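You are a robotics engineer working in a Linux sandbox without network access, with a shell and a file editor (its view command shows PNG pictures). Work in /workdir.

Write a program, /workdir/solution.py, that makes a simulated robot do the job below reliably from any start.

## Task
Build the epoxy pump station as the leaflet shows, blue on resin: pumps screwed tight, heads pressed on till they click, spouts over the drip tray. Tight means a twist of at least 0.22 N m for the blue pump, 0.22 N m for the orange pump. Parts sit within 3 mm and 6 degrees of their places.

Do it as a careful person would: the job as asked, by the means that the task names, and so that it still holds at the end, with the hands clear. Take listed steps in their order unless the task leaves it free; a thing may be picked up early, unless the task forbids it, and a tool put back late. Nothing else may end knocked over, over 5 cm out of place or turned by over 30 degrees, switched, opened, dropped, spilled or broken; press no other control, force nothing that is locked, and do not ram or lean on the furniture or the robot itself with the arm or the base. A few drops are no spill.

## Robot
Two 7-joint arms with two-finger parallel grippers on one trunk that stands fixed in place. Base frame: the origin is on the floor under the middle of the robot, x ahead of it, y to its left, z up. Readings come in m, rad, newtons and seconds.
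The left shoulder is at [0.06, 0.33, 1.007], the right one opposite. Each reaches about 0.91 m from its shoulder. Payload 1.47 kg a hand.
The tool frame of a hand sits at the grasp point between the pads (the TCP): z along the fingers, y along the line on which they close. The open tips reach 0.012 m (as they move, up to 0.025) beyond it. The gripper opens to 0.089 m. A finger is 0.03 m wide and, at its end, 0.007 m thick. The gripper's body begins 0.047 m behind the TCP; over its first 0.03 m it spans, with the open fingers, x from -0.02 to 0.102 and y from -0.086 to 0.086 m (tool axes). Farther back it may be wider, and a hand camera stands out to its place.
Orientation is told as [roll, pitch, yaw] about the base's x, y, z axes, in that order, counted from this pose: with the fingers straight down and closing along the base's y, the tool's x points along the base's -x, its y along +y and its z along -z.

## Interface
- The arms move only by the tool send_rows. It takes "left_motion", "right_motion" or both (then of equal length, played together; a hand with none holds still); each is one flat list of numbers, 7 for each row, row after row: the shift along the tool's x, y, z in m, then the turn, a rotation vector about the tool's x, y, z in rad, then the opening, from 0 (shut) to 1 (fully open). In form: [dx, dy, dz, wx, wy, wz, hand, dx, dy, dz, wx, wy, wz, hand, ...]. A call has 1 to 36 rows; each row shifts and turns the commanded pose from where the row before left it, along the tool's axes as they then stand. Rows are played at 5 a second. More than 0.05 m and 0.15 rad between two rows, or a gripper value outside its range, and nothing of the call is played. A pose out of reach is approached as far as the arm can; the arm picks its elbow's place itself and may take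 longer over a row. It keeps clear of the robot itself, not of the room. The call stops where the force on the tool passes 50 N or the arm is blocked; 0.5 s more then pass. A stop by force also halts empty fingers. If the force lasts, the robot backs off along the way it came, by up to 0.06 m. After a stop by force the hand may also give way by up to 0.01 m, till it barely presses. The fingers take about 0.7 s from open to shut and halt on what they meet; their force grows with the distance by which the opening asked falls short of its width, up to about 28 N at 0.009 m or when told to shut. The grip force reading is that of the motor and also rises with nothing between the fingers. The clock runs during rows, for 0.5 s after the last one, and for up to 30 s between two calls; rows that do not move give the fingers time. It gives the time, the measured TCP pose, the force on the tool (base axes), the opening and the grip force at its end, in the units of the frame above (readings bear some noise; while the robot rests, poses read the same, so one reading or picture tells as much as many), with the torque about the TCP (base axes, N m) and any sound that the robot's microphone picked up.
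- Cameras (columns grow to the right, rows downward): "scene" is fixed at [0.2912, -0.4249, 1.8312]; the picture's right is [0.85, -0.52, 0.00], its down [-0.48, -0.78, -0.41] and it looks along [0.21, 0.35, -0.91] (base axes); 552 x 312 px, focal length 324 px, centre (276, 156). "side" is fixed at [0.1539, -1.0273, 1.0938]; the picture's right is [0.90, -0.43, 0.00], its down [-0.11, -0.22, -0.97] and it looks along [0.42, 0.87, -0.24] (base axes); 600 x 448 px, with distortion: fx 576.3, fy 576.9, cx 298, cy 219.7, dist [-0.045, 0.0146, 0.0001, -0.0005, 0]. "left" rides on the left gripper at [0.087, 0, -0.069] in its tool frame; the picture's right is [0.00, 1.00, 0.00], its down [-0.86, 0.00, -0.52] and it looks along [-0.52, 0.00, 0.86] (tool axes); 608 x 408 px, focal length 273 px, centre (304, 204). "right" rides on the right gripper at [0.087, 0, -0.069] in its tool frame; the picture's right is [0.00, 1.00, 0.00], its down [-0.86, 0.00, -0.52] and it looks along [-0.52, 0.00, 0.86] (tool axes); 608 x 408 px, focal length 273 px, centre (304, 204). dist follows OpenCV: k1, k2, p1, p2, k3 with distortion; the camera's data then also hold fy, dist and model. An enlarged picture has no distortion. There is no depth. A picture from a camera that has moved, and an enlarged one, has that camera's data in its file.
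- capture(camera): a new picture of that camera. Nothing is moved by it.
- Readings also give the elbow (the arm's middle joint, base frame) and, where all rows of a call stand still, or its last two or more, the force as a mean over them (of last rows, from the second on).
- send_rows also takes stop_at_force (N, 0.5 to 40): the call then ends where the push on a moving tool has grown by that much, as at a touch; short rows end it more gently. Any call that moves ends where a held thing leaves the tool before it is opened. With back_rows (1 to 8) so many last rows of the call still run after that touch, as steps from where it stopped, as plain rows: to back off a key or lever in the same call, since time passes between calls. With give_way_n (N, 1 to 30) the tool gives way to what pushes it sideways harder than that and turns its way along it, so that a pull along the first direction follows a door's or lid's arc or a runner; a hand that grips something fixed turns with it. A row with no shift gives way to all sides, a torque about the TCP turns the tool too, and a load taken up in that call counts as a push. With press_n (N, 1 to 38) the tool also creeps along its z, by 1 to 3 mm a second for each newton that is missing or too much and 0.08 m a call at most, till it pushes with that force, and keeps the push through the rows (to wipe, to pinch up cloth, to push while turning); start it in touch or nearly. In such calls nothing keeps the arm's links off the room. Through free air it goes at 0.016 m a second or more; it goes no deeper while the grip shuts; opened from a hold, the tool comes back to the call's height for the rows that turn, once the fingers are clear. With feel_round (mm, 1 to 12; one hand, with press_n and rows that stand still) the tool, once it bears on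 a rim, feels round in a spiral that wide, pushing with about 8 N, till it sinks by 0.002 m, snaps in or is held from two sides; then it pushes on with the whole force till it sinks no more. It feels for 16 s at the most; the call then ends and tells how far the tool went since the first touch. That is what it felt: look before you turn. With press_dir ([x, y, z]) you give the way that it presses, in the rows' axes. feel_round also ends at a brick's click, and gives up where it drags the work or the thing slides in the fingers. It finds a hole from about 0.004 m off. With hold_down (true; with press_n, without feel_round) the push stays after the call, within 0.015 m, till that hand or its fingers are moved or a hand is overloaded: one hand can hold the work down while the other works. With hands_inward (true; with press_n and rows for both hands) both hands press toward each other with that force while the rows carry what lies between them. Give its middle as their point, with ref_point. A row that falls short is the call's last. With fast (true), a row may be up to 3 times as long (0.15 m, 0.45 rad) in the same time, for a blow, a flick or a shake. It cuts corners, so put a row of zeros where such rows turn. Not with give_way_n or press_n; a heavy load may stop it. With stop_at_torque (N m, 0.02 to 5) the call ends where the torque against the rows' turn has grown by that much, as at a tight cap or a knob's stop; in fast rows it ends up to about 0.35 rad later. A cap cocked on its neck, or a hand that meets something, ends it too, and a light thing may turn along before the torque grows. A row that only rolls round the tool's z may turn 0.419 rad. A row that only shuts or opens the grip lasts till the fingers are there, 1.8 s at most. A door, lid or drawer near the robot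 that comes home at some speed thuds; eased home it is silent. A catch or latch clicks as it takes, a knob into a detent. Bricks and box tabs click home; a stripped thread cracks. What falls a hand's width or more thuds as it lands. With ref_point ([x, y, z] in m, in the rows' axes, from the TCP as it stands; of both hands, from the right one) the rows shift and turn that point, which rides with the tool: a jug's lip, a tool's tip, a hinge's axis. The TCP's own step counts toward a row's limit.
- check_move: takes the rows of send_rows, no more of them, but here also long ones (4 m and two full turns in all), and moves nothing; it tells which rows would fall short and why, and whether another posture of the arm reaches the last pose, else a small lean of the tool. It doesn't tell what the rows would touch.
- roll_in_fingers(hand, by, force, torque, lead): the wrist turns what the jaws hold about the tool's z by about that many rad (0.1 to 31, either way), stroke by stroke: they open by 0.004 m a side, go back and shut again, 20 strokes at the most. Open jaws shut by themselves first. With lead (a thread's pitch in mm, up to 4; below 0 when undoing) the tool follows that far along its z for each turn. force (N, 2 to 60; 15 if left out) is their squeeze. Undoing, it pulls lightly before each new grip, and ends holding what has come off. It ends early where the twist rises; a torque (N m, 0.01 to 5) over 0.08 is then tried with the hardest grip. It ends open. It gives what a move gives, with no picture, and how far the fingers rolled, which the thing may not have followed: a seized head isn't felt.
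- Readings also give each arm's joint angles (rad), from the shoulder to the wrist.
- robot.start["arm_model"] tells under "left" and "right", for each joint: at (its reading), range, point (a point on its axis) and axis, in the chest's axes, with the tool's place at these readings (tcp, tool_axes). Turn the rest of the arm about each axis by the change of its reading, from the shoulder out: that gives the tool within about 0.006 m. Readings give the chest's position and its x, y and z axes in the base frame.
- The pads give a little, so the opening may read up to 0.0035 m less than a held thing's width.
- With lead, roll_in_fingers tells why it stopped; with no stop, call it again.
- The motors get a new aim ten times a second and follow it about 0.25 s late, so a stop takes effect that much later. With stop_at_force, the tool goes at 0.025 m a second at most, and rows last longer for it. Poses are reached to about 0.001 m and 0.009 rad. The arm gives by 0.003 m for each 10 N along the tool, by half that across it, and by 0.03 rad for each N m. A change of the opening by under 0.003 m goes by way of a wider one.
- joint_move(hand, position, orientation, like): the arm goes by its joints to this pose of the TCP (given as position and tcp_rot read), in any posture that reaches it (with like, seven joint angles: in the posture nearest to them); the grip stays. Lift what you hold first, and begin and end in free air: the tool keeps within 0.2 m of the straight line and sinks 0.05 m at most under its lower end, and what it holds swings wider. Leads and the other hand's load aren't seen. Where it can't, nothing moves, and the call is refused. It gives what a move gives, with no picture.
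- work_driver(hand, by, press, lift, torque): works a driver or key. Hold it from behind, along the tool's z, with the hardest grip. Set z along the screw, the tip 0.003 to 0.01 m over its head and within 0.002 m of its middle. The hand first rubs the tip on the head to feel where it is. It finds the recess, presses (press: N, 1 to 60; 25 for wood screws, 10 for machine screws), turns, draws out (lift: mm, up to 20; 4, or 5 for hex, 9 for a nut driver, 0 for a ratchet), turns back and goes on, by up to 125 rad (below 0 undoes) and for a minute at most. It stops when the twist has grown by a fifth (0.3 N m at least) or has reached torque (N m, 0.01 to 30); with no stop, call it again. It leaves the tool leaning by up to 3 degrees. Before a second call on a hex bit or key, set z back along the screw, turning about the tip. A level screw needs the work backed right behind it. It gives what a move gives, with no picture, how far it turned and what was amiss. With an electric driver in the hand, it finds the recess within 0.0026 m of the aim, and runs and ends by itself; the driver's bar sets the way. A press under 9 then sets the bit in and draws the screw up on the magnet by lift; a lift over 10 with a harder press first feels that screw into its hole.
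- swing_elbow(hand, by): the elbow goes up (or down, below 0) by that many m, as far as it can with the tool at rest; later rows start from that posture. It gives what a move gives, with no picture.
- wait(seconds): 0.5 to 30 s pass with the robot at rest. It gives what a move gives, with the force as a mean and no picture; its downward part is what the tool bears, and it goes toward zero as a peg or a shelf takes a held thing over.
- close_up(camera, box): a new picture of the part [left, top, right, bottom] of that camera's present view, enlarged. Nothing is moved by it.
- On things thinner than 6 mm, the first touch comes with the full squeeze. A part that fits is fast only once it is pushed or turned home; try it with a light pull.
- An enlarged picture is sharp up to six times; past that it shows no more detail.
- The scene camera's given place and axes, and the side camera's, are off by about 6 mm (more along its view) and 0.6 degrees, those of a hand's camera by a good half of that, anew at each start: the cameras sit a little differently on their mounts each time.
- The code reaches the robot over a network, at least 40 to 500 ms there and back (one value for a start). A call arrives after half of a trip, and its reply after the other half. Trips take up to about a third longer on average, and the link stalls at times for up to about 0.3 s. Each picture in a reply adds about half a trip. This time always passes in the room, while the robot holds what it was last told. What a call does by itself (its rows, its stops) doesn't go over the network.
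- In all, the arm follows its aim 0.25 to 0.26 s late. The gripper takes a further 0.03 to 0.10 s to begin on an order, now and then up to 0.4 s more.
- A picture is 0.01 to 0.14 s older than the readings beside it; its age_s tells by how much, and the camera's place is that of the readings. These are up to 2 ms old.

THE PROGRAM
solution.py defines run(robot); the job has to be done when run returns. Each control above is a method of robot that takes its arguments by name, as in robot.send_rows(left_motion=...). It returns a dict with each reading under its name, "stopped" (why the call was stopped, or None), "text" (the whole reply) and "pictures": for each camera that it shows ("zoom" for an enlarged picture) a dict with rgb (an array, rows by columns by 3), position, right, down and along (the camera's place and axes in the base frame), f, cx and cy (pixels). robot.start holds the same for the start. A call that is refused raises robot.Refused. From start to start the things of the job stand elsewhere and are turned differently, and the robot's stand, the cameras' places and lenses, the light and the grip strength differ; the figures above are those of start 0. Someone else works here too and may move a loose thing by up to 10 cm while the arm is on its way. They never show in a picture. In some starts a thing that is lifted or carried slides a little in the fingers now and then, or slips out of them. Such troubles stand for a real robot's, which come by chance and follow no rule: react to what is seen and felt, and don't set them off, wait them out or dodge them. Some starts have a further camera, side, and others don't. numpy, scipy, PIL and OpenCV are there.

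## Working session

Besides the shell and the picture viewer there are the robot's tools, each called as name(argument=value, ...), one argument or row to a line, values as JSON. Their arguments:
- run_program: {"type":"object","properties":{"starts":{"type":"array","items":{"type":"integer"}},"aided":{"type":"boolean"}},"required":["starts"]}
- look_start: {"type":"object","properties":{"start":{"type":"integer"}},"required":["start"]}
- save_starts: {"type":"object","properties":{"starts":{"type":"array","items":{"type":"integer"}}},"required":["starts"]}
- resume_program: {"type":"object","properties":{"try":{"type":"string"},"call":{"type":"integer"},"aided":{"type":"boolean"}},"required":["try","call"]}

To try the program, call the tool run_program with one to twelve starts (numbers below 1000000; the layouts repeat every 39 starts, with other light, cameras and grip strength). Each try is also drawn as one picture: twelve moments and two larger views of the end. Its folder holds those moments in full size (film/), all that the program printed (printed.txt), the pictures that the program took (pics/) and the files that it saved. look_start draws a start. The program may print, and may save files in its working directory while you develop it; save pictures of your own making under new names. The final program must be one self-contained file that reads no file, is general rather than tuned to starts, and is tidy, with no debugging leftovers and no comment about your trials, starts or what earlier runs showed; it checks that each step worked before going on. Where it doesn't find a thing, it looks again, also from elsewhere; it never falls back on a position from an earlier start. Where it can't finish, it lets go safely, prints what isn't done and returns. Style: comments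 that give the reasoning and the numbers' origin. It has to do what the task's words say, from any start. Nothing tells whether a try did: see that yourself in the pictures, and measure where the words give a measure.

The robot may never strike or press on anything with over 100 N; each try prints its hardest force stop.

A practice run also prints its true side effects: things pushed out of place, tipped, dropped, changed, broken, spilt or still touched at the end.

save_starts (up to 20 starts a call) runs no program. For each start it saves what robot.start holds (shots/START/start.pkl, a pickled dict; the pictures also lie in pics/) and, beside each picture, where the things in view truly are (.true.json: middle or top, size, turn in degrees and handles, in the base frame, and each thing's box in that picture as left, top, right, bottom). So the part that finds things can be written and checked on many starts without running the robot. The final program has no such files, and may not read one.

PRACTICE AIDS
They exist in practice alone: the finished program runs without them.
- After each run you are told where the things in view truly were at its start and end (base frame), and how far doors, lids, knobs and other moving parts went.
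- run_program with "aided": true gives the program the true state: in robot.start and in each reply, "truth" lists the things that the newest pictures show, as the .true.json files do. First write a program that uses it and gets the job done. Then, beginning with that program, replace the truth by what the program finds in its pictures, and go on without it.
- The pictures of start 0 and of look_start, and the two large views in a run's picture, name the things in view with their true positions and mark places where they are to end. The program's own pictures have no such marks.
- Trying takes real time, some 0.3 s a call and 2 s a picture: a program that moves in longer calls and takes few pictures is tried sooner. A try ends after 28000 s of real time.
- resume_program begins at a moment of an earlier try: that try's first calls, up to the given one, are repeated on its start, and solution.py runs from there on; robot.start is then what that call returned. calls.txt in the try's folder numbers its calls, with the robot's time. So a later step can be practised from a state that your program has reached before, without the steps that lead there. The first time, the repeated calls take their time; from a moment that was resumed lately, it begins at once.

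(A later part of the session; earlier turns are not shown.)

```bash
cd /workdir && cat src/d_vision.py src/e_search.py
```

```text
# ---------------------------------------------------------------------------
# Seeing: pictures of the hand cameras, and fitting a shape's outline to their edges
# ---------------------------------------------------------------------------

def ramp(values, zero, one):
    return np.clip((values - zero) / (one - zero), 0, 1)


def bench_colour(rgb):
    """The bench is the largest bright thing in any picture from above, so it serves as white."""
    pixels = rgb[::4, ::4].reshape(-1, 3).astype(np.float32)
    low, high = np.percentile(pixels.sum(1), [75, 95])
    return np.median(pixels[(pixels.sum(1) >= low) & (pixels.sum(1) <= high)], axis=0)


class View:
    def __init__(self, picture, arm):
        self.arm = arm
        self.given = frame(picture["position"])
        self.given[:3, :3] = np.c_[picture["right"], picture["down"], picture["along"]]
        self.focal, self.centre = picture["f"], np.array([picture["cx"], picture["cy"]]) - 0.5
        self.rgb = picture["rgb"]
        if arm.white is None:
            arm.white = bench_colour(self.rgb)
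        balanced = self.rgb / arm.white
        self.light = balanced.mean(-1)
        self.warmth = balanced[..., 0] - balanced[..., 2]
        self.hand = arm.pose, hand_shape(arm.gap)[:4]  # only the fingers reach into the picture

    def camera(self, mount=None):
        mount = self.arm.mount if mount is None else mount
        return self.given @ frame(mount[:3], mount[3:])

    def project(self, points, mount=None):
        local = apply(np.linalg.inv(self.camera(mount)), points)
        return self.centre + self.focal * local[..., :2] / np.maximum(local[..., 2:], 1e-3)

    def first_met(self, pixels, solids):
        camera = self.camera()
        rays = np.c_[(pixels - self.centre) / self.focal, np.ones(len(pixels))] @ camera[:3, :3].T
        return cast(camera[:3, 3], rays, solids + [self.hand])[1]

    def inside(self, pixels, margin=2):
        return np.all((pixels > margin) & (pixels < np.array(self.light.shape[::-1]) - 1 - margin), axis=-1)

    def clear_of_fingers(self):
        clear = np.ones(self.light.shape, np.float32)
        for piece in self.hand[1]:
            pixels = self.project(apply(self.hand[0], piece.corners)).clip(-4000, 4000)
            cv2.fillConvexPoly(clear, cv2.convexHull(pixels.astype(np.int32)), 0)
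        return cv2.erode(clear, np.ones((9, 9)), borderValue=0)

    def busy(self):
        """How fast the light changes at each pixel."""
        image = np.log(self.light + 0.15)
        return np.hypot(cv2.Sobel(image, -1, 1, 0), cv2.Sobel(image, -1, 0, 1)) / 8

    def homography(self, height):
        """From a point (x, y) of the level plane at this height to its pixel."""
        lens = np.array([[self.focal, 0, self.centre[0]], [0, self.focal, self.centre[1]], [0, 0, 1]])
        return lens @ np.linalg.inv(self.camera())[:3] @ [[1, 0, 0], [0, 1, 0], [0, 0, height], [0, 0, 1]]

    def colours(self):
        """How blue and how orange each pixel is, from 0 to 1.  Brass and red lie close to orange in hue."""
        red, green, blue = cv2.split(cv2.GaussianBlur(self.rgb / self.arm.white, (0, 0), 0.6))
        warm = (red - blue) / (red + green + blue + 0.1)
        hue = (green - (red + blue) / 2) / np.maximum(np.abs(red - blue), 1e-3)
        return {"blue": ramp(-warm, 0.07, 0.2) * ramp(hue, -0.45, -0.3) * ramp(hue, 0.2, 0.1),
                "orange": ramp(warm, 0.07, 0.2) * ramp(hue, -0.36, -0.26) * ramp(hue, 0.03, -0.02)}

    def outline(self, part, pose, others):
        """Points on the part where an edge should show, the outward normals in the picture, and their colours."""
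        points, normals, owners = [], [], []
        for piece in (piece for piece in part.pieces if piece.colour):
            placed = apply(pose, piece.corners)
            pixels = self.project(placed)
            ring = cv2.convexHull(pixels.astype(np.float32), returnPoints=False).ravel()
            sides = np.roll(pixels[ring], -1, 0) - pixels[ring]
            ends = np.r_[0, np.cumsum(np.linalg.norm(sides, axis=1))]
            at = np.linspace(0, ends[-1], int(np.clip(ends[-1] / 5, 8, 120)), endpoint=False) + 1e-3
            side = np.clip(np.searchsorted(ends, at) - 1, 0, len(ring) - 1)
            share = ((at - ends[side]) / np.diff(ends)[side])[:, None]
            points.append((1 - share) * piece.corners[ring[side]] + share * piece.corners[np.roll(ring, -1)[side]])
            normals.append(unit(sides[side] @ [[0, -1], [1, 0]]))
            owners += [piece] * len(at)
        points, normals, owners = np.vstack(points), np.vstack(normals), np.array(owners)
        pixels = self.project(apply(pose, points))
        solids = [(pose, part.pieces)] + [(other.pose, other.pieces) for other in others]
        keep = self.inside(pixels) & (self.first_met(pixels - 0.4 * normals, solids) == owners)
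        colours = np.array([piece.colour for piece in owners])
        for away in (0.6, 2.5):  # no edge shows against the same colour, and none is trusted beside a finger
            beyond = self.first_met(pixels + away * normals, solids)
            keep &= [not piece or (piece.colour != colour and piece not in self.hand[1])
                     for piece, colour in zip(beyond, colours)]
        return points[keep], normals[keep], colours[keep]

    def edges(self, pixels, normals, colours, reach, scale):
        """Along each normal, the offset (px) of the best edge within reach, and its clearness from 0 to 1."""
        reach = max(2.0, reach * scale)
        step_blur, line_blur = 2 * max(1.0, 0.0003 * scale), 2 * max(1.0, 0.0007 * scale)  # in half pixels
        steps = np.arange(-np.ceil(reach + 2 * line_blur), np.ceil(reach + 2 * line_blur) + 0.1, 0.5)
        along = (normals @ [[0, 1], [-1, 0]])[:, None]
        light, warmth = 0, 0
        for aside in (-1.5, 0, 1.5):
            grid = (pixels[:, None] + steps[:, None] * normals[:, None] + aside * along).astype(np.float32)
            light += cv2.remap(self.light, grid, None, cv2.INTER_LINEAR, borderMode=cv2.BORDER_REPLICATE) / 3
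            warmth += cv2.remap(self.warmth, grid, None, cv2.INTER_LINEAR, borderMode=cv2.BORDER_REPLICATE) / 3
        rise, warming, bulge = (ndimage.gaussian_filter1d(profile, blur, axis=1, order=order) * blur**order
                                for profile, blur, order in
                                ((light, step_blur, 1), (warmth, step_blur, 1), (light, line_blur, 2)))
        colours = colours[:, None]
        response = np.select([colours == "blue", colours == "orange", colours == "dark", colours == "line"],
                             [warming, -warming, rise, -bulge], np.abs(rise))
        peak = (response >= np.roll(response, 1, 1)) & (response >= np.roll(response, -1, 1)) & (abs(steps) <= reach)
        best = np.argmax(np.where(peak, response * (1 - 0.7 * (steps / reach) ** 2), -1), axis=1).clip(1, len(steps) - 2)
        before, top, after = (response[np.arange(len(best)), best + k] for k in (-1, 0, 1))
        offset = steps[best] + 0.25 * (after - before) / np.maximum(2 * top - before - after, 1e-6)
        return offset, ramp(top, 0.005, 0.02) * peak.any(1)


def loose(*spreads, axes=np.eye(4)):
    """Freedom to shift along and turn about the given axes, by about so much each."""
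    return (np.kron(np.eye(2), axes[:3, :3]) * spreads)[:, np.array(spreads) > 0]


def fit(part, views, others, freedom, reach=0.004, guess=None, arm=None):
    """Lay the part's outline on the edges of the views.  Returns the pose and the share of outline confirmed.

    freedom holds as columns the twists (shift, turn; base axes) by which the part may be off, each about as
    large as it is likely to be.  With an arm, the seat of that arm's camera is fitted too.
    """
    guess = part.pose if guess is None else guess
    count = freedom.shape[1]
    mount_spread = np.repeat([0.004, 0.008], 3)  # the maker's tolerance
    state = np.r_[np.zeros(count), arm.mount / mount_spread if arm else []]

    def pose_at(state):
        twist = freedom @ state[:count]
        return shifted(frame(turn=twist[3:]) @ shifted(guess, -guess[:3, 3]), guess[:3, 3] + twist[:3])

    def misses(state):
        pose, mount = pose_at(state), state[count:] * mount_spread if arm else None
        return np.concatenate([np.sum((view.project(apply(pose, points), mount) - targets) * normals, 1) / unit_px
                               for view, points, normals, targets, unit_px in matches])

    for scope in (reach, reach * 0.6, 0.0015, 0.001):
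        matches, clearness = [], []
        pose = pose_at(state)
        for view in views:
            points, normals, colours = view.outline(part, pose, others)
            if len(points):
                placed = apply(pose, points)
                scale = view.focal / np.linalg.norm(placed.mean(0) - view.given[:3, 3])  # px per m
                pixels = view.project(placed)
                offsets, clear = view.edges(pixels, normals, colours, scope, scale)
                matches.append((view, points, normals, pixels + offsets[:, None] * normals,
                                max(0.5, max(0.0003, scope / 5) * scale)))
                clearness.append(clear)
        if not matches:
            return guess, 0.0
        clearness = np.concatenate(clearness)
        for _ in range(4):  # Gauss-Newton; neighbouring points err alike, hence the small weights
            miss = misses(state)
            slopes = np.array([(misses(state + 1e-3 * step) - miss) / 1e-3 for step in np.eye(len(state))])
            weights = 0.2 * clearness / (1 + (miss / 1.5) ** 2) ** 2
            state = state - np.linalg.solve(slopes * weights @ slopes.T + np.eye(len(state)), slopes @ (weights * miss) + state)
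        if arm:
            arm.mount = state[count:] * mount_spread
    return pose_at(state), float(np.sum(clearness * (np.abs(misses(state)) < 2)) / (len(clearness) + 10))


# ---------------------------------------------------------------------------
# Searching: the views are laid over each other on level planes, where only what truly lies
# at that height adds up, and compared with each shape's look from above.
# ---------------------------------------------------------------------------

CELL = 0.002
LEVEL = 0.006  # spacing of the planes: half of it shifts a slanting view by under one cell
WORK_AREA = np.array([[0.16, -0.74], [0.98, 0.70]])
BLUE, ORANGE, DARK, EDGE_COS, EDGE_SIN = range(5)


class Overhead:
    def __init__(self, views, area=WORK_AREA):
        self.views, self.corner = views, area[0]
        self.shape = tuple(np.ceil((area[1] - area[0]) / CELL).astype(int))
        self.layers, self.sources = {}, []
        for view in views:
            colours = view.colours()
            light = view.light / np.percentile(view.light, 85)
            self.sources.append(cv2.merge([colours["blue"], colours["orange"], light.astype(np.float32),
                                           view.clear_of_fingers()]))

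    def layer(self, level):
        """Blueness, orangeness, darkness and edge direction (as the double angle) over one plane."""
        if level not in self.layers:
            height = BENCH + level * LEVEL
            total, weights = np.zeros((5, *self.shape), np.float32), np.full(self.shape, 0.1, np.float32)
            x, y = (self.corner[k] + CELL * np.arange(self.shape[k], dtype=np.float32) for k in (0, 1))
            cells = np.array([[0, CELL, self.corner[0]], [CELL, 0, self.corner[1]], [0, 0, 1]])
            for view, source in zip(self.views, self.sources):
                blue, orange, light, seen = cv2.split(cv2.warpPerspective(
                    source, view.homography(height) @ cells, self.shape[::-1], flags=cv2.INTER_LINEAR | cv2.WARP_INVERSE_MAP))
                eye = view.given[:3, 3] - UP * height
                slant = ((x[:, None] - eye[0]) ** 2 + (y - eye[1]) ** 2) / eye[2] ** 2
                weight = (seen / (1 + slant) ** 4).astype(np.float32)  # slanting views see less and err more
                along_x, along_y = (cv2.Sobel(np.log(light + 0.15), -1, 1 - k, k) / 8 for k in (1, 0))
                strength = along_x**2 + along_y**2 + 0.03**2
                total += weight * np.array([blue, orange, 1.5 * (1 - np.minimum(light, 1)),
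                                            (along_x**2 - along_y**2) / strength, 2 * along_x * along_y / strength])
                weights += weight
            self.layers[level] = total / weights
        return self.layers[level]

    def matches(self, part, rest, yaws, count):
        """The best places for the part resting in one way, as (score, pose), the best first."""
        places, levels, channels, weights = pattern(part, rest)
        half = int(np.linalg.norm(places, axis=1).max() / CELL) + 2
        best, best_yaw = np.full(self.shape, -1, np.float32), np.zeros(self.shape)
        for yaw in yaws:
            turned = weights * np.exp(2j * yaw * (channels == EDGE_COS))
            cells = np.round(places @ frame(turn=UP * yaw)[:2, :2].T / CELL).astype(int) + half
            score = 0
            for level, channel in set(zip(levels, channels)):
                chosen = (levels == level) & (channels == channel)
                if np.abs(weights[chosen]).sum() < 0.02:
                    continue
                kernel = np.zeros((2 * half + 1, 2 * half + 1), np.complex64)
                np.add.at(kernel, tuple(cells[chosen].T), turned[chosen])
                score += cv2.filter2D(self.layer(level)[channel], -1, kernel.real, borderType=cv2.BORDER_CONSTANT)
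                if channel == EDGE_COS:
                    score += cv2.filter2D(self.layer(level)[EDGE_SIN], -1, kernel.imag, borderType=cv2.BORDER_CONSTANT)
            best_yaw[score > best] = yaw
            best = np.maximum(best, score)
        peaks = np.argwhere(best == ndimage.maximum_filter(best, 15))
        peaks = peaks[np.argsort(-best[tuple(peaks.T)])[:count]]
        return [(float(best[i, j]), frame((*(self.corner + CELL * np.array([i, j])), 0), UP * best_yaw[i, j]) @ rest)
                for i, j in peaks]


def from_above(pose, pieces, lower, shape, cell):
    """Heights of the top surface (minus infinity beside it) and the pieces there, over a grid."""
    grid = lower + cell * np.indices(shape).reshape(2, -1).T
    distance, met = cast(np.c_[grid, np.full(len(grid), 2.0)], np.tile(-UP, (len(grid), 1)), [(pose, pieces)])
    return (2.0 - distance).reshape(shape), met.reshape(shape)


def pattern(part, rest):
    """The part's look from above, as weights on places, levels and channels; a perfect match scores about 1."""
    corners = apply(rest, part.corners)[:, :2]
    lower, cell = corners.min(0) - 0.0063, CELL / 2
    heights, met = from_above(rest, part.pieces, lower, ((corners.max(0) + 0.007 - lower) / cell).astype(int), cell)
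    heights = np.maximum(heights, BENCH)
    colours = np.array([[piece.colour if piece else None for piece in row] for row in met])
    terms = []
    for colour, channel, sign in (("blue", BLUE, 1), ("orange", ORANGE, 1), ("dark", DARK, 1), ("white", DARK, -1)):
        inside = colours == colour
        # A large white face is no lighter than the bench, and a sliver isn't resolved.
        if ndimage.binary_erosion(inside).any() and not (colour == "white" and inside.sum() > 300):
            distance, nearest = ndimage.distance_transform_edt(~inside, return_indices=True)
            around = (distance > 1) & (distance < 5)
            terms.append((inside | around, np.maximum(heights, heights[tuple(nearest)]), channel,
                          sign * (inside / inside.sum() - around / around.sum())))
    relief = heights - 0.01 * (colours == "dark") * (heights > BENCH + 0.1)  # the mouth is a hole
    brink = relief - ndimage.minimum_filter(relief, 3) > 0.004
    slope_x, slope_y = (ndimage.gaussian_filter(relief, 1.5, order) for order in ((1, 0), (0, 1)))
    terms.append((brink, heights, EDGE_COS, np.exp(2j * np.arctan2(slope_y, slope_x)) / brink.sum()))
    return (np.vstack([lower + cell * np.argwhere(mask) for mask, *_ in terms]),
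            np.concatenate([np.round((tops[mask] - BENCH) / LEVEL).astype(int) for mask, tops, *_ in terms]),
            np.concatenate([np.full(mask.sum(), channel) for mask, _, channel, _ in terms]),
            np.concatenate([weights[mask] for mask, *_, weights in terms]) / len(terms))


def stereo_points(middle, neighbours):
    """Points in space on the edges and print that three views from nearby places all show."""
    def mean(image):
        return cv2.blur(image, (5, 5))

    def texture(view):  # at half size, which is fine enough for keeping clear of things
        image = cv2.pyrDown(np.log(view.light + 0.15))
        return image - cv2.GaussianBlur(image, (0, 0), 1.5)

    own, half = texture(middle), np.diag([0.5, 0.5, 1])
    sources = [cv2.merge([texture(view), view.clear_of_fingers()[::2, ::2]]) for view in neighbours]
    own_power = mean(own**2)
    camera = middle.camera()
    eye = camera[2, 3]
    heights = eye - 1 / np.linspace(1 / (eye - BENCH + 0.02), 1 / (eye - BENCH - 0.29), 200)  # a third of a pixel apart
    likeness = np.zeros((len(heights), *own.shape), np.float32)
    for alike, height in zip(likeness, heights):
        back = np.linalg.inv(half @ middle.homography(height))
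        for view, source in zip(neighbours, sources):
            other, seen = cv2.split(cv2.warpPerspective(source, half @ view.homography(height) @ back, own.shape[::-1],
                                                        flags=cv2.INTER_LINEAR | cv2.WARP_INVERSE_MAP))
            alike += seen * mean(own * other) / (own_power + mean(other**2) + 2e-5)  # 0.5 where the two are equal
    best, top = likeness.argmax(0), likeness.max(0)
    likeness[np.abs(np.arange(len(heights))[:, None, None] - best) <= 5] = 0
    sure = (top > 0.72) & (top > likeness.max(0) + 0.08)
    sure &= (middle.busy()[::2, ::2] > 0.03) & (middle.clear_of_fingers()[::2, ::2] > 0)
    rows, columns = np.nonzero(sure)
    rays = np.c_[(2 * np.c_[columns, rows] - middle.centre) / middle.focal, np.ones(len(rows))] @ camera[:3, :3].T
    return camera[:3, 3] + rays * ((heights[best[sure]] - eye) / rays[:, 2])[:, None]


def relief_points(stations):
    """What stands on the bench, as points.  Each station is three views."""
    points = np.vstack([stereo_points(middle, (first, last)) for first, middle, last in stations])
    points = points[points[:, 2] > BENCH + 0.008]
    # A false match hangs in the air, where other views see plain bench through it, and mostly lies alone.
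    seen, confirmed = 0, 0
    for view in itertools.chain(*stations):
        pixels = view.project(points)
        place = tuple(np.where(view.inside(pixels)[:, None], pixels, 0).round().astype(int).T[::-1])
        visible = view.clear_of_fingers()[place]
        seen += visible
        confirmed += visible * (cv2.dilate(view.busy(), np.ones((3, 3)))[place] > 0.015)
    points = points[confirmed >= 0.85 * seen]
    return points[cKDTree(points).query_ball_point(points, 0.012, return_length=True) >= 8]


def leaflet_pose(points):
    """The leaflet's sloping face is too high and too far to be seen whole, so it is laid through what is seen."""
    points = points[(points[:, 2] > BENCH + 0.025) & (np.abs(points[:, 1]) < 0.5)]
    best = []
    for yaw in np.radians(np.arange(-30, 30, 0.5)):
        local = points @ frame(turn=UP * yaw)[:3, :3]
        feet = local[:, 0] - LEAFLET_SLANT * (local[:, 2] - BENCH)
        counts, edges = np.histogram(feet, np.arange(0.3, 1.2, 0.002))
        foot = edges[np.argmax(np.convolve(counts, np.ones(3), "same"))] + 0.001
        across = local[np.abs(feet - foot) < 0.003, 1]
        best.append((len(across), yaw, foot, across))
    count, yaw, foot, across = max(best, key=lambda entry: entry[0])
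    if count < 200:
        return None
    starts = np.sort(across)
    first = np.argmax(np.searchsorted(starts, starts + 0.42) - np.arange(count))
    middle = np.percentile(across[(across >= starts[first]) & (across <= starts[first] + 0.42)], [1, 99]).mean()
    return frame(turn=UP * yaw) @ frame((foot, middle, BENCH))
```

```bash
cd /workdir && cat src/f_plan.py src/h_job.py
```

```text
# ---------------------------------------------------------------------------
# Planning: all things stand on the bench and the hand comes from above, so a map of heights
# tells whether a pose is clear, and every pose straight above a clear one is clear too.
# ---------------------------------------------------------------------------

MAP_CORNER, MAP_SHAPE = np.array([0.0, -0.9]), (580, 900)


def skin(pieces, spacing):
    """Points spread over the surface of the pieces."""
    points = []
    for piece in pieces:
        for triangle in piece.corners[ConvexHull(piece.corners).simplices]:
            n = int(np.linalg.norm(triangle - np.roll(triangle, 1, 0), axis=1).max() / spacing) + 1
            points.append(np.array([(i, j, n - i - j) for i in range(n + 1) for j in range(n + 1 - i)]) @ triangle / n)
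    points = np.vstack([piece.corners for piece in pieces] + points)
    return points[np.unique((points / spacing).round(), axis=0, return_index=True)[1]]


@functools.lru_cache
def hand_skin(gap):
    pieces = hand_shape(gap)
    return np.vstack([skin(pieces[:2], 0.004), skin(pieces[2:], 0.012)])


def map_cells(points):
    cells = np.clip(((points[..., :2] - MAP_CORNER) / CELL).round().astype(int), 0, np.array(MAP_SHAPE) - 1)
    return cells[..., 0], cells[..., 1]


def disc(radius):
    offsets = CELL * np.arange(-round(radius / CELL), round(radius / CELL) + 1)
    return (np.hypot(offsets, offsets[:, None]) <= radius + 0.0009).astype(np.uint8)


class Terrain:
    def __init__(self, base=None, parts=()):
        self.heights = np.full(MAP_SHAPE, BENCH, np.float32) if base is None else base.heights.copy()
        self.grown = {}
        for part in parts:
            rows, columns = map_cells(apply(part.pose, part.corners))
            patch = self.heights[rows.min():rows.max() + 1, columns.min():columns.max() + 1]
            lower = MAP_CORNER + CELL * np.array([rows.min(), columns.min()])
            patch[:] = np.maximum(patch, from_above(part.pose, part.pieces, lower, patch.shape, CELL)[0])

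    def around(self, margin):
        """The greatest height within the margin of each cell."""
        if margin not in self.grown:
            self.grown[margin] = cv2.dilate(self.heights, disc(margin))
        return self.grown[margin]

    def headroom(self, poses, points, margins):
        """For each margin to the sides, how far the points could sink from each pose."""
        placed = apply(poses.astype(np.float32), points.astype(np.float32))
        cells = map_cells(placed)
        return [(placed[..., 2] - self.around(margin)[cells]).min(-1) for margin in margins]


@dataclass
class Handling:
    width: float  # between the pads
    opening: float  # on the way to it
    tips: tuple  # heights over the part's foot for the lowest corner of the fingers, the best first
    inset: float  # how far up the pads the part's axis should cross their middle
    symmetry: int  # turns about its axis that leave it the same
    entry: float  # how far above its seat it begins to engage
    rests: tuple  # turns by which it may come to lie after a fall


ON_ITS_SIDE = (0, np.pi / 2, 0)
HANDLING = {
    # Deep grips: a part that slides a little in them is not lost.
    "tray": Handling(0.050, 0.064, (0.005, 0.009), 0.0, 2, 0.004, ()),
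    "bottle": Handling(0.052, 0.072, (0.062, 0.072, 0.085), 0.018, 4, 0.034, (ON_ITS_SIDE,)),
    "tube": Handling(0.012, 0.030, (0.1145,), 0.008, 24, 0.110, ((0, 1.489, 0),)),  # lies on flange and tip
    "pump": Handling(0.037, 0.052, (0.004, 0.009, 0.013), 0.006, 24, 0.021, (ON_ITS_SIDE,)),
    "head": Handling(0.027, 0.042, (0.003, 0.009, 0.014), 0.006, 1, 0.011, ((0, np.pi, 0), ON_ITS_SIDE, (0, -np.pi / 2, 0))),
}


def likenesses(part, pose):
    """The poses in which the part is in the same place."""
    count = HANDLING[part.kind].symmetry
    return np.array([pose @ frame(turn=UP * 2 * np.pi * k / count) for k in range(count)])


def grasps(part):
    """Tool poses in the part's frame, and their costs.  Leaning about the closing line adds reach."""
    handling = HANDLING[part.kind]
    headings = [k * np.pi / 9 + side for k in range(-2, 3) for side in (-np.pi / 2, np.pi / 2)] if part.kind == "head" else [0]
    offsets = (0, -0.025, 0.025) if part.kind == "tray" else (0,)
    leans = (0, 0.15, 0.3, 0.45, 0.6, 0.8, -0.2, -0.4, -0.6, -0.8)
    poses, costs = [], []
    for heading, offset, lean, tip in itertools.product(headings, offsets, leans, handling.tips):
        ahead = offset + handling.inset * np.sin(lean)
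        pose = tool_pose([ahead * np.cos(heading), ahead * np.sin(heading), tip + 0.015 * abs(np.sin(lean))], heading, lean)
        pose = shifted(pose, -tip_reach(handling.width) * pose[:3, 2])
        points = apply(pose, hand_skin(handling.width + 0.006))
        if not any(((points @ piece.planes[:, :3].T + piece.planes[:, 3]).max(1) < 0.0008).any() for piece in part.pieces):
            poses.append(pose)
            costs.append(6 * lean**2 + 40 * abs(offset) + 150 * (tip - handling.tips[0]) + abs(np.sin(2 * heading)) / 2)
    return np.array(poses), np.array(costs)


def rate(arm, poses, gap, terrain, rise):
    """What it costs to work at these tool poses, coming from that far above; infinite where it can't be done."""
    flat = poses.reshape(-1, 4, 4)
    slack = np.minimum(arm.slack(flat), arm.slack(shifted(flat, UP * rise)))
    facing = np.sum(flat[:, :3, 0] * unit((flat[:, :3, 3] - arm.shoulder) * [1, 1, 0]), -1)
    cost = np.where(slack > 0, ramp(slack, 0.04, 0) + 0.15 * (1 - facing), np.inf)
    for some in np.array_split(np.flatnonzero(slack > 0), len(flat) // 200 + 1):
        headrooms = terrain.headroom(flat[some], hand_skin(gap), (0.002, 0.006, 0.012, 0.024))
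        for headroom, penalty in zip(headrooms, (np.inf, 1.5, 0.8, 0.3)):
            cost[some] += np.where(headroom < 0.001, penalty, 0)
    return cost.reshape(poses.shape[:-2])


def route(arm, goal, points, terrain, margin, step):
    """Poses that take these points of the tool to the goal over what is in the way, and no higher."""
    start = arm.pose
    straight = np.array([start] + arm.line(start, goal, 0.01, 0.05))
    share = np.linspace(0, 1, len(straight))
    inward = unit((arm.shoulder - straight[len(straight) // 2, :3, 3]) * [1, 1, 0])
    choices = []
    for bow in (0, 0.04, 0.08, 0.14, -0.05, -0.1):  # at the edge of the reach, only a bowed way may be open
        poses = shifted(straight, bow * np.sin(np.pi * share)[:, None] * inward)
        gone = np.r_[0, np.cumsum(np.linalg.norm(np.diff(poses[:, :2, 3], axis=0), axis=1) + 0.003)]
        close, wide = poses[:, 2, 3] - terrain.headroom(poses, points, (0.004, margin))
        needed = np.where(np.minimum(gone, gone[-1] - gone) < margin, close + 0.008, wide + margin)
        needed = np.maximum(needed, min(start[2, 3], goal[2, 3]) if arm.held else poses[:, 2, 3])
        needed[[0, -1]] = start[2, 3], goal[2, 3]
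        poses[:, 2, 3] = np.max(needed - np.maximum(np.abs(gone - gone[:, None]) - margin / 2, 0), axis=1)
        poses = np.array([start, *poses, goal])
        length = np.linalg.norm(np.diff(poses[:, :3, 3], axis=0), axis=1).sum()
        choices.append((length + 30 * np.maximum(-arm.slack(poses[2:]), 0).max(), poses))
    poses = min(choices, key=lambda choice: choice[0])[1]
    fine = [pose for one, other in zip(poses, poses[1:]) for pose in arm.line(one, other, step / 5, 0.025)]
    rows = [start]
    for pose, following in zip(fine, fine[1:]):
        change = np.linalg.inv(rows[-1]) @ following
        if np.linalg.norm(change[:3, 3]) > step or np.linalg.norm(turn_of(change)) > 0.13:
            rows.append(pose)
    return rows[1:] + [goal]


# ---------------------------------------------------------------------------
# The job, in the leaflet's order
# ---------------------------------------------------------------------------

# Heights of each part's foot over that of the part beneath it, when home.
TUBE_SEAT, PUMP_SEAT, HEAD_SEAT = 0.0123, 0.1095, 0.05
THREAD = 0.0095  # a pump first bears this far above its seat: a good three turns of 3 mm
TIGHT = 0.33  # N m: half as much again as the 0.22 asked for, since the reading's noise is 0.025


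class Job(Cell):
    def seat(self, part):
        """The part beneath this one, and where this one belongs."""
        yaw = UP * yaw_of(self.stand.pose)
        if part is self.tray:
            return self.stand, self.stand.pose @ frame((*TRAY_SEAT, PLATE_TOP))
        colour = part.colour or next(colour for colour, tube in self.tubes.items() if tube is part)
        pocket = self.stand.pose @ frame((*POCKETS[colour], PLATE_TOP))
        if part.kind == "bottle":
            return self.stand, pocket
        below, top, height = {"tube": (self.bottles[colour], BOTTLE_TOP, TUBE_SEAT),
                              "pump": (self.tubes[colour], 0.1133, PUMP_SEAT),
                              "head": (self.pumps[colour], 0.055, PUMP_SEAT + HEAD_SEAT)}[part.kind]
        axis = apply(below.pose, [UP * top])[0] if below in self.mounted else pocket[:3, 3]
        return below, frame((*axis[:2], pocket[2, 3] + height), yaw)

    def insert(self, arm):
        """Bring the held part over its seat, line the two up by sight, and lower it until it bears."""
        part = arm.held
        entry = HANDLING[part.kind].entry + (THREAD if part.kind == "pump" else 0)
        below, goal = self.seat(part)
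        turn, views = self.placing(arm, goal, entry + 0.03), []

        def tool(height):
            return shifted(self.seat(part)[1] @ turn @ np.linalg.inv(arm.hold), UP * height)

        self.travel(arm, tool(entry + 0.03))
        for height in (entry + 0.012, entry + 0.004):
            shown = apply(below.pose, below.corners)
            shown = shown if below is self.stand else shown[shown[:, 2] > shown[:, 2].max() - 0.04]
            views.append(arm.look(np.vstack([shown, apply(part.pose, part.corners)])))
            self.check_hold(arm, views[-1])
            self.confirm(below, views[-1:], FLAT if below is self.stand else MOUNTED)
            arm.settle(tool(height))
        bears = THREAD if part.kind == "pump" else 0
        force = 18 if part.kind == "head" else 4  # the head's catch takes at about 10 N
        arm.feel_down(arm.pose[2, 3] - tool(bears - (0.005 if part.kind == "head" else 0.002))[2, 3], force, 0.012)
        return part.pose[2, 3] - goal[2, 3] - bears

    def twist(self, arm, axis):
        """The torque that the hand puts on the pump, clockwise from above."""
        torque = arm.reading("wrist_torque") + np.cross(arm.pose[:3, 3] - axis, arm.reading("wrist_force"))
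        return torque[2]

    def swing(self, arm, axis, terrain):
        """How far the hand can go round the axis from where it is, backward and clockwise."""
        angles = np.arange(0.1, 2.6, 0.1)
        limits = []
        for sense in (-1, 1):
            poses = np.array([about(arm.pose, axis, sense * angle) for angle in angles])
            free = (arm.slack(poses) > 0) & (terrain.headroom(poses, hand_skin(0.048), [0.002])[0] > 0.001)
            limits.append(0.1 * np.argmin(np.r_[free, False]))
        return limits

    def screw(self, arm):
        """Turn the held pump down its thread stroke by stroke, pressing lightly, until it is tight."""
        pump = arm.held
        axis, seat = self.seat(pump)[1][:3, 3], self.seat(pump)[1][2, 3]
        terrain = self.terrain(pump)
        for _ in range(40):
            stroke = min(self.swing(arm, axis, terrain)[1], 2.5)
            near = pump.pose[2, 3] - seat < 0.002
            angles = np.arange(stroke, 0, -0.06 if near else -0.13)[::-1]
            down = (arm.pose[:3, :3].T @ -UP).tolist()
            stopped = arm.play([about(arm.pose, axis, angle) for angle in angles], press_n=4, press_dir=down, stop_at_torque=0.15)
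            if stopped and self.tighten(arm, axis, terrain):
                return
            self.regrip(arm, axis, terrain)
        raise Trouble(f"the {pump} does not get tight")

    def tighten(self, arm, axis, terrain):
        """Small steps, each with a reading at rest; the seat takes 1.5 N m for each rad."""
        start = arm.pose
        for step in range(1, 14):
            if self.swing(arm, axis, terrain)[1] < 0.1:
                return False
            arm.play([about(arm.pose, axis, 0.04)], still=2)
            twist = self.twist(arm, axis)
            if twist > TIGHT:
                return True
            if step > 3 and twist < 0.08:
                return False
        return False

    def regrip(self, arm, axis, terrain):
        """Open, swing back, and take the collar again at the proper height."""
        pump, arm.held = arm.held, None
        arm.set_fingers(0.048)
        back = self.swing(arm, axis, terrain)[0]
        start = shifted(arm.pose, UP * (pump.pose[2, 3] - (arm.pose @ arm.hold)[2, 3]))
        arm.play([about(start, axis, -angle) for angle in np.arange(back, 0, -0.13)[::-1]], still=1)
        arm.settle(about(start, axis, -back))
        arm.set_fingers(0)
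        arm.held, arm.hold = pump, np.linalg.inv(arm.pose) @ pump.pose

    def mount(self, part):
        arm = self.fetch(part, self.seat(part)[1])
        short = self.insert(arm)
        if part.kind == "pump":
            self.screw(arm)
        self.let_go(arm, part)
        view = arm.look(apply(part.pose, part.corners))
        self.confirm(part, [view], MOUNTED)
        self.mounted.append(part)

    def steps(self):
        return [self.tray, *self.bottles.values(), *self.tubes.values(), *self.pumps.values(), *self.heads.values()]

    def build(self):
        self.take_stock()
        for part in self.steps():
            for _ in range(6):
                try:
                    if part.pose is None:
                        self.search(part)
                    self.mount(part)
                    break
                except Missing as trouble:
                    print(trouble)
                    if self.busy.held:
                        raise
                    self.search(trouble.part)
                except Trouble as trouble:
                    print(trouble)
                    if self.busy.held:
                        raise
        self.park(self.busy)


def about(pose, axis, angle):
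    """The pose swung clockwise, seen from above, round an upright line."""
    return frame(axis, -UP * angle) @ shifted(pose, -axis)


def run(robot):
    Job(robot).build()
```

```bash
cd /workdir && cat src/g_cell.py
```

```text
# ---------------------------------------------------------------------------
# The work cell: what is where, and how to take a part and bring it somewhere
# ---------------------------------------------------------------------------

# How far a part may be from where it was last seen, or from where it should be.
FLAT = loose(0.006, 0.006, 0, 0, 0, 0.08)
STANDING = loose(0.006, 0.006, 0.001, 0.004, 0.004, 0.08)
MOUNTED = loose(0.002, 0.002, 0.0005, 0.004, 0.004, 0.01)
ANY_WAY = loose(0.006, 0.006, 0.004, 0.06, 0.06, 0.08)
# The share of its outline that has to show before a part is believed.
CONVINCING = {"stand": 0.45, "tray": 0.35, "bottle": 0.35, "tube": 0.35, "pump": 0.45, "head": 0.45, "big tray": 0.42}
YAW_STEPS = {"stand": (360, 6), "tray": (180, 2.5), "bottle": (90, 6), "tube": (1, 1), "pump": (1, 1),
             "head": (360, 5), "big tray": (180, 2)}
SURVEY_HEIGHT = 1.16  # of the camera; the fingers then pass over the leaflet's top, at 1.005


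class Cell:
    def __init__(self, robot):
        self.robot = robot
        self.arms = [Arm(robot, "left"), Arm(robot, "right")]
        self.busy = None  # the arm that is out over the bench
        self.stand = Part("stand", "", stand_shape())
        self.tray = Part("tray", "", tray_shape())
        self.bottles, self.tubes, self.pumps, self.heads = (
            {colour: Part(kind, "" if kind == "tube" else colour, shape(colour)) for colour in POCKETS}
            for kind, shape in (("bottle", bottle_shape), ("tube", lambda _: tube_shape()),
                                ("pump", pump_shape), ("head", head_shape)))
        self.parts = [self.stand, self.tray, *self.bottles.values(), *self.tubes.values(),
                      *self.heads.values(), *self.pumps.values()]
        self.mounted = []  # the parts that ride on the stand
        self.fixed = Terrain()  # all else
        self.floor = np.zeros(MAP_SHAPE, bool)  # where a part may be set down

    def others(self, part=None):
        return [other for other in self.parts if other is not part and other.pose is not None]

    def terrain(self, without=None):
        return Terrain(self.fixed, self.others(without))

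    # ----- moving -----

    def park(self, arm):
        """By the joints, which also undoes any odd posture."""
        pose = arm.rest_pose()
        if arm.pose[2, 3] < 1.06:
            self.travel(arm, pose)
        try:
            arm.reply = self.robot.joint_move(hand=arm.side, position=pose[:3, 3].tolist(),
                                              orientation=[0.0, 0.0, float(wrap(tool_angles(pose)[0] - np.pi))],
                                              like=[-0.7, -0.4, 0, 2.0, 0, 1.5, 0])
        except self.robot.Refused:
            self.travel(arm, pose)

    def use(self, arm):
        if self.busy not in (None, arm):
            self.park(self.busy)
        self.busy = arm

    def travel(self, arm, goal):
        """Parts are carried slowly and low, so that one that slips has not far to fall."""
        points = hand_skin(round(arm.gap, 3))
        if arm.held:
            points = np.vstack([points, apply(arm.hold, skin(arm.held.pieces, 0.006))])
        margin, step = (0.016, 0.02) if arm.held else (0.03, 0.04)
        stopped = arm.play(route(arm, goal, points, self.terrain(arm.held), margin, step), still=1)
        if stopped:
            raise Trouble(f"the {arm.side} arm was stopped on its way: {stopped}")
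        if np.linalg.norm(arm.pose[:3, 3] - goal[:3, 3]) > 0.012:
            raise Trouble(f"the {arm.side} arm fell short")

    # ----- finding -----

    def station(self, arm, x, y, lean):
        """Three views, not in one line, so that edges of any direction tell their height."""
        self.use(arm)
        if arm.opening < FULL_GAP:
            arm.set_fingers(FULL_GAP)
        views = []
        for dx, dy in ((-0.03, 0.06), (0.03, 0), (-0.03, -0.06)):
            self.travel(arm, arm.camera_pose([x + dx, y + dy * arm.sign, SURVEY_HEIGHT], 0, lean))
            views.append(arm.look())
        return views

    def survey(self, shift=0.0):
        stations = []
        for arm in self.arms:
            last = (0.46, 0, 0.42) if arm.sign > 0 else (0.63, 0, 0.6)
            for x, y, lean in ((0.46, 0.40 * arm.sign, 0.42), (0.65, 0.36 * arm.sign, 0.6), last):
                stations.append(self.station(arm, x + shift / 2, y + shift, lean))
        return stations

    def viewpoint(self, arm, target, heading, pixel, heights):
        """A pose, about at that heading from the arm's own bearing, that shows the target near that pixel."""
        ray = np.r_[(np.array(pixel) - (arm.lens["cx"], arm.lens["cy"])) / arm.lens["f"], 1]
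        poses, costs = [], []
        for turn, lean, height, back in itertools.product((0, -0.3, 0.3, -0.6, 0.6), np.arange(0, 0.8, 0.15), heights,
                                                          (0, 0.05, 0.1, 0.16, 0.24)):
            pose = tool_pose((0, 0, height), arm.bearing(target) + heading + turn, lean) @ CAMERA
            way = pose[:3, :3] @ ray
            pose[:2, 3] = target[:2] + way[:2] * (pose[2, 3] - target[2]) / min(way[2], -0.4)
            poses.append(shifted(pose, back * unit((arm.shoulder - target) * [1, 1, 0])) @ np.linalg.inv(CAMERA))
            costs.append(abs(turn) + abs(lean - 0.35) + 6 * back + 4 * abs(height - heights[0]))
        poses = np.array(poses)
        u, v = arm.pixels(poses, target[None])[:, 0].T
        usable = (arm.slack(poses) > 0.005) & (poses[:, 1, 3] * arm.sign > -0.3) & (abs(u - 304) < 250) & (abs(v - 140) < 100)
        usable[usable] = self.terrain().headroom(poses[usable], hand_skin(FULL_GAP), [0.03])[0] > 0.02
        return poses[np.argmin(np.where(usable, costs, np.inf))] if usable.any() else None

    def calibrate(self, arm, views):
        """Find how the camera sits on its mount, from the stand seen from opposite sides and across the picture."""
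        self.use(arm)
        views = [view for view in views if view.arm is arm]
        for heading, pixel in ((-1.7, (304, 170)), (0, (130, 130)), (0, (480, 130)), (1.7, (304, 170))):
            pose = self.viewpoint(arm, self.stand.middle, heading, pixel, [1.045])
            if pose is not None:
                self.travel(arm, pose)
                views.append(arm.look(apply(self.stand.pose, self.stand.corners)))
        for reach in (0.014, 0.006, 0.003):
            pose, shown = fit(self.stand, views, [], FLAT, reach, arm=arm)
            self.stand.pose = pose
        if shown < CONVINCING["stand"]:
            raise Missing(self.stand, "does not show clearly")

    def candidates(self, part, overhead, turn=(0, 0, 0), count=5):
        """Places where the part may be, resting turned like that, as (merit, pose), the best first."""
        rest = frame(turn=turn)
        rest[2, 3] = BENCH + 0.002 - apply(rest, part.corners)[:, 2].min()
        span, step = (360, 5) if any(turn) else YAW_STEPS[part.kind]
        taken = Terrain(parts=self.others(part)).heights
        found = []
        for score, pose in overhead.matches(part, rest, np.radians(np.arange(0, span, step)), count):
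            top = apply(pose, part.corners)[:, 2].max()
            if part.kind != "big tray" and taken[map_cells(pose[:3, 3])] > min(top - 0.012, BENCH + 0.02):
                continue
            nearest = sorted(overhead.views, key=lambda view: np.linalg.norm(view.given[:2, 3] - pose[:2, 3]))
            views = [view for view in nearest if view.inside(view.project(pose[None, :3, 3]))[0]][:6]
            pose, shown = fit(part, views, self.others(part), loose(0.004, 0.004, 0.002, 0.01, 0.01, 0.06), 0.005, pose)
            if shown > 0.8 * CONVINCING[part.kind] and score > 0.28:
                found.append((score + shown, pose))
        return sorted(found, key=lambda entry: -entry[0])

    def label_colour(self, pose, views):
        """Which colour the bands show on a bottle in this pose."""
        bands = apply(pose, [side[:3, :3] @ (0.026, y, 0.084) for side in quarter_turns() for y in np.arange(-0.018, 0.02, 0.003)])
        warmth = 0
        for view in views:
            pixels = view.project(bands)
            facing = np.sum((bands - apply(pose, [UP * 0.084])) * unit(view.given[:3, 3] - bands), -1) > 0.012
            columns, rows = pixels[facing & view.inside(pixels)].round().astype(int).T
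            warmth += np.clip(view.warmth[rows, columns], -0.2, 0.2).sum()
        return "orange" if warmth > 0 else "blue"

    def find(self, part, overhead, fallen=False):
        turns = [(0, 0, 0), *(HANDLING[part.kind].rests if fallen and part is not self.stand else ())]
        found = sorted((entry for turn in turns for entry in self.candidates(part, overhead, turn)), key=lambda entry: -entry[0])
        for _, pose in found:
            if part.kind != "bottle" or self.label_colour(pose, overhead.views) == part.colour:
                part.pose = pose
                return True
        return False

    def map_clutter(self, stations, overhead):
        """Everything that is not a part of the job goes into the fixed terrain."""
        known = []
        for _, pose in self.candidates(Part("big tray", "", big_tray_shape()), overhead, count=8):
            if len(known) < 2 and all(np.linalg.norm(pose[:2, 3] - tray.pose[:2, 3]) > 0.18 for tray in known):
                known.append(Part("big tray", "", big_tray_shape(), frame((*pose[:2, 3], BENCH), UP * yaw_of(pose))))
        self.floor = Terrain(parts=known).heights > BENCH
        rows, columns = map_cells(overhead.corner)
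        self.floor[rows:rows + overhead.shape[0], columns:columns + overhead.shape[1]] |= overhead.layer(0)[DARK] < 0.4
        known += [Part("socket", "", [rod(0.01, 0, 0.042, None)], frame((*tube.pose[:2, 3], BENCH)))
                  for tube in self.tubes.values() if tube.pose is not None]
        points = relief_points(stations)
        leaflet = leaflet_pose(points)
        if leaflet is not None:
            known.append(Part("leaflet", "", leaflet_shape(), leaflet))
        self.fixed = Terrain(parts=known)
        explained = Terrain(self.fixed, self.others()).around(0.014)[map_cells(points)]
        # The few points above all clutter (0.12 m high) and off the leaflet are false matches.
        points = points[(points[:, 2] > explained + 0.012) & (points[:, 2] < BENCH + 0.15)]
        clutter = np.full(MAP_SHAPE, BENCH, np.float32)
        np.maximum.at(clutter, map_cells(points), points[:, 2] + 0.002)
        # Only edges were measured; closing the gaps between them fills in plain tops.
        clutter = cv2.morphologyEx(cv2.dilate(clutter, disc(0.002)), cv2.MORPH_CLOSE, disc(0.012))
        self.fixed.heights = np.maximum(self.fixed.heights, clutter)

    def take_stock(self):
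        """Look over the bench, learn how the cameras sit, and find every part."""
        for arm in self.arms:
            self.park(arm)
        for shift in (0, 0.07, -0.07):
            stations = self.survey(shift)
            views = list(itertools.chain(*stations))
            matches = Overhead(views).matches(self.stand, frame(UP * BENCH), np.radians(np.arange(0, 360, 6)), 1)
            self.stand.pose = matches[0][1]
            try:
                for arm in self.arms[::-1]:
                    self.calibrate(arm, views)
                break
            except Missing:
                self.stand.pose = None
        else:
            raise Trouble("the stand was not found")
        overhead = Overhead(views)
        for part in self.parts[1:]:
            self.find(part, overhead)
        self.map_clutter(stations, overhead)

    def search(self, part):
        """Look for a part that is not where it was: first around there, then over the whole bench."""
        last, part.pose = part.pose, None
        if last is not None:
            x, y = np.clip(last[:2, 3], (0.47, -0.55), (0.68, 0.55))
            arm = self.busy if y * self.busy.sign > -0.1 else self.arms[int(y < 0)]
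            views = self.station(arm, x, y, 0.42 if last[0, 3] < 0.5 else 0.55)
            area = np.clip([last[:2, 3] - 0.25, last[:2, 3] + 0.25], *WORK_AREA)
            if self.find(part, Overhead(views, area), fallen=True):
                return
        for shift in (0.05, -0.05):
            if self.find(part, Overhead(list(itertools.chain(*self.survey(shift)))), fallen=True):
                return
        raise Impossible(f"the {part} was not found")

    def confirm(self, part, views, freedom, reach=0.006):
        """Measure a part where it is expected."""
        pose, shown = fit(part, views, self.others(part), freedom, reach)
        if shown < CONVINCING[part.kind]:
            raise Missing(part, "is not where it was")
        if part is self.stand:
            for rider in self.mounted:
                rider.pose = pose @ np.linalg.inv(part.pose) @ rider.pose
        part.pose = pose

    # ----- taking and bringing -----

    def access(self, arm, part, pose, poses, terrain, rise):
        """For each grasp, the cost of the best way to use it on the part in that pose, and that tool pose."""
        tools = likenesses(part, pose)[None] @ poses[:, None]
        costs = rate(arm, tools, HANDLING[part.kind].opening, terrain, rise)
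        return costs.min(1), tools[np.arange(len(poses)), costs.argmin(1)]

    def free_spots(self, part, terrain):
        """Poses for setting the part down for a moment; first those that both arms reach best."""
        radius = np.linalg.norm(part.corners[:, :2], axis=1).max() + 0.012
        level = terrain.around(radius) - cv2.erode(terrain.heights, disc(radius)) < 0.001
        cells = np.argwhere(level & (terrain.heights < BENCH + 0.006) & (cv2.erode(self.floor.astype(np.uint8), disc(radius)) > 0))
        places = np.c_[MAP_CORNER + CELL * cells, terrain.heights[tuple(cells.T)]]
        costs = np.max([np.linalg.norm(places - arm.shoulder, axis=1) for arm in self.arms], axis=0)
        costs += 2 * (terrain.around(radius + 0.03)[tuple(cells.T)] - BENCH) + 0.5 * np.linalg.norm(places - part.middle, axis=1)
        symmetry = HANDLING[part.kind].symmetry
        for _ in range(8):
            if np.isfinite(costs).any():
                place = places[np.argmin(costs)]
                costs[np.linalg.norm(places - place, axis=1) < 0.05] = np.inf
                yield [frame(place, UP * yaw) for yaw in np.arange(0, 2 * np.pi / symmetry, np.pi / 4)]

    def plan(self, part, goal):
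        """The arm and the tool pose for taking the part, and where to set it down between, or None."""
        poses, costs = grasps(part)
        terrain = self.terrain(part)
        rise = HANDLING[part.kind].entry + 0.03
        takes = [self.access(arm, part, part.pose, poses, terrain, 0.07) for arm in self.arms]
        gives = [self.access(arm, part, goal, poses, terrain, rise)[0] for arm in self.arms]

        def best(ends, between=None, extra=0):
            totals = np.array([costs + take[0] + end for take, end in zip(takes, ends)])
            which, grasp = np.unravel_index(np.argmin(totals), totals.shape)
            return totals.min() + extra, self.arms[which], takes[which][1][grasp], between

        choices = [best(gives)]
        detour = 4.5  # each further grasp is one more chance to lose the part
        for spots in self.free_spots(part, terrain) if part.kind != "tube" else ():
            if min(choice[0] for choice in choices) < detour + 2 + len(choices) / 4:
                break
            for spot in spots:
                there = [self.access(arm, part, spot, poses, terrain, 0.07)[0] for arm in self.arms]
                onward = np.min([costs + first + second for first, second in zip(there, gives)])
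                choices.append(best(there, spot, onward + detour))
        cost, *choice = min(choices, key=lambda choice: choice[0])
        if not np.isfinite(cost):
            raise Impossible(f"no hand can bring the {part} to its place")
        return choice

    def take(self, arm, part, tool):
        """Grasp the part at this tool pose, measuring it anew at each stage of the approach."""
        handling = HANDLING[part.kind]
        self.use(arm)
        arm.set_fingers(handling.opening)
        planned, views = part.pose, []
        tips = apply(tool, hand_skin(handling.opening))[:, 2].min()
        over = apply(part.pose, part.corners)[:, 2].max() - tips + 0.008
        self.travel(arm, shifted(tool, UP * max(0.07, over + 0.025)))
        for height in (over, 0):
            views.append(arm.look(apply(part.pose, part.corners)))
            self.confirm(part, views, STANDING if tilt_of(planned) < 0.1 else ANY_WAY, 0.008)
            if np.linalg.norm(part.pose[:3, 3] - planned[:3, 3]) > 0.008:
                raise Trouble(f"the {part} has moved")
            grasp = follow(tool, planned, part)
            arm.settle(shifted(grasp, UP * over))
        if arm.feel_down(arm.pose[2, 3] - grasp[2, 3], gently=0) and arm.pose[2, 3] > grasp[2, 3] + 0.003:
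            arm.move(shifted(grasp, UP * (over + 0.02)))
            raise Missing(part, "or something beside it is in the way of the fingers")
        arm.settle(grasp)
        arm.set_fingers(0)
        if abs(arm.gap - handling.width) > 0.004:
            self.let_go(arm, part)
            raise Missing(part, "was not gripped as planned")
        arm.held, arm.held_gap, arm.hold = part, arm.gap, np.linalg.inv(arm.pose) @ part.pose
        arm.hold[1, 3] -= apply(arm.hold, [UP * handling.tips[0]])[0, 1]  # the fingers centre it
        lift = 0.05 if part.kind == "tube" else 0.02  # a tube has to clear its socket
        arm.move(shifted(arm.pose, UP * lift), 0.01)
        self.check_hold(arm)

    def check_hold(self, arm, view=None):
        """Measure the part in the fingers.  It can slide down and swing about the closing line."""
        part = arm.held
        view = view or arm.look(apply(part.pose, part.corners))
        closing = arm.pose[:3, 1]
        pivot = part.pose[:3, 3] - apply(arm.pose, [UP * (tip_reach(arm.gap) - 0.008)])[0]
        freedom = np.c_[loose(0.0005, 0.0003, 0.0003, 0.004, 0, 0.004, axes=arm.pose), loose(0, 0, 0.003, 0, 0, 0),
                        0.02 * np.r_[np.cross(closing, pivot), closing]]
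        pose, shown = fit(part, [view], self.others(part), freedom, 0.003)
        for slide in (0.004, 0.009, 0.015) if shown < 0.55 else ():
            other, more = fit(part, [view], self.others(part), freedom * 3, 0.006, shifted(part.pose, -UP * slide))
            if more > shown + 0.08:
                pose, shown = other, more
        if shown > 0.25:
            part.pose, arm.hold = pose, np.linalg.inv(arm.pose) @ pose

    def let_go(self, arm, part):
        """Open the fingers and rise clear of the part."""
        arm.held = None
        arm.set_fingers(HANDLING[part.kind].opening - 0.004)
        tips = apply(arm.pose, hand_skin(round(arm.gap, 3)))[:, 2].min()
        arm.move(shifted(arm.pose, UP * (max(apply(part.pose, part.corners)[:, 2].max() - tips, 0) + 0.025)), 0.015)

    def placing(self, arm, goal, rise):
        """The likeness of the goal to which the held part is best brought, as a turn of it."""
        part = arm.held
        turns = likenesses(part, np.eye(4))
        costs = rate(arm, goal @ turns @ np.linalg.inv(arm.hold), HANDLING[part.kind].opening - 0.004, self.terrain(part), rise)
        if not np.isfinite(costs.min()):
            raise Trouble(f"the {part} can't be brought there as it is held")
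        return turns[np.argmin(costs)]

    def set_down(self, arm, spot):
        part = arm.held
        spot = spot @ self.placing(arm, spot, 0.03)
        self.travel(arm, shifted(spot @ np.linalg.inv(arm.hold), UP * 0.025))
        self.check_hold(arm)
        arm.move(shifted(spot @ np.linalg.inv(arm.hold), UP * 0.012))
        arm.feel_down(0.016, 3)
        self.let_go(arm, part)

    def fetch(self, part, goal):
        """Get the part into a hand that can bring it to the goal."""
        for _ in range(4):
            arm, tool, between = self.plan(part, goal)
            self.take(arm, part, tool)
            if between is None:
                return arm
            self.set_down(arm, between)
        raise Trouble(f"the {part} did not get into a suitable grasp")


def follow(tool, planned, part):
    """The tool pose planned for the part, moved along with it to where it is now."""
    change = part.pose @ np.linalg.inv(planned)
    turn = 0 if HANDLING[part.kind].symmetry > 4 and tilt_of(planned) < 0.1 else yaw_of(change)
    pivot = apply(planned, [UP * HANDLING[part.kind].tips[0]])[0]
    return frame(apply(change, [pivot])[0], UP * turn) @ shifted(tool, -pivot)
```

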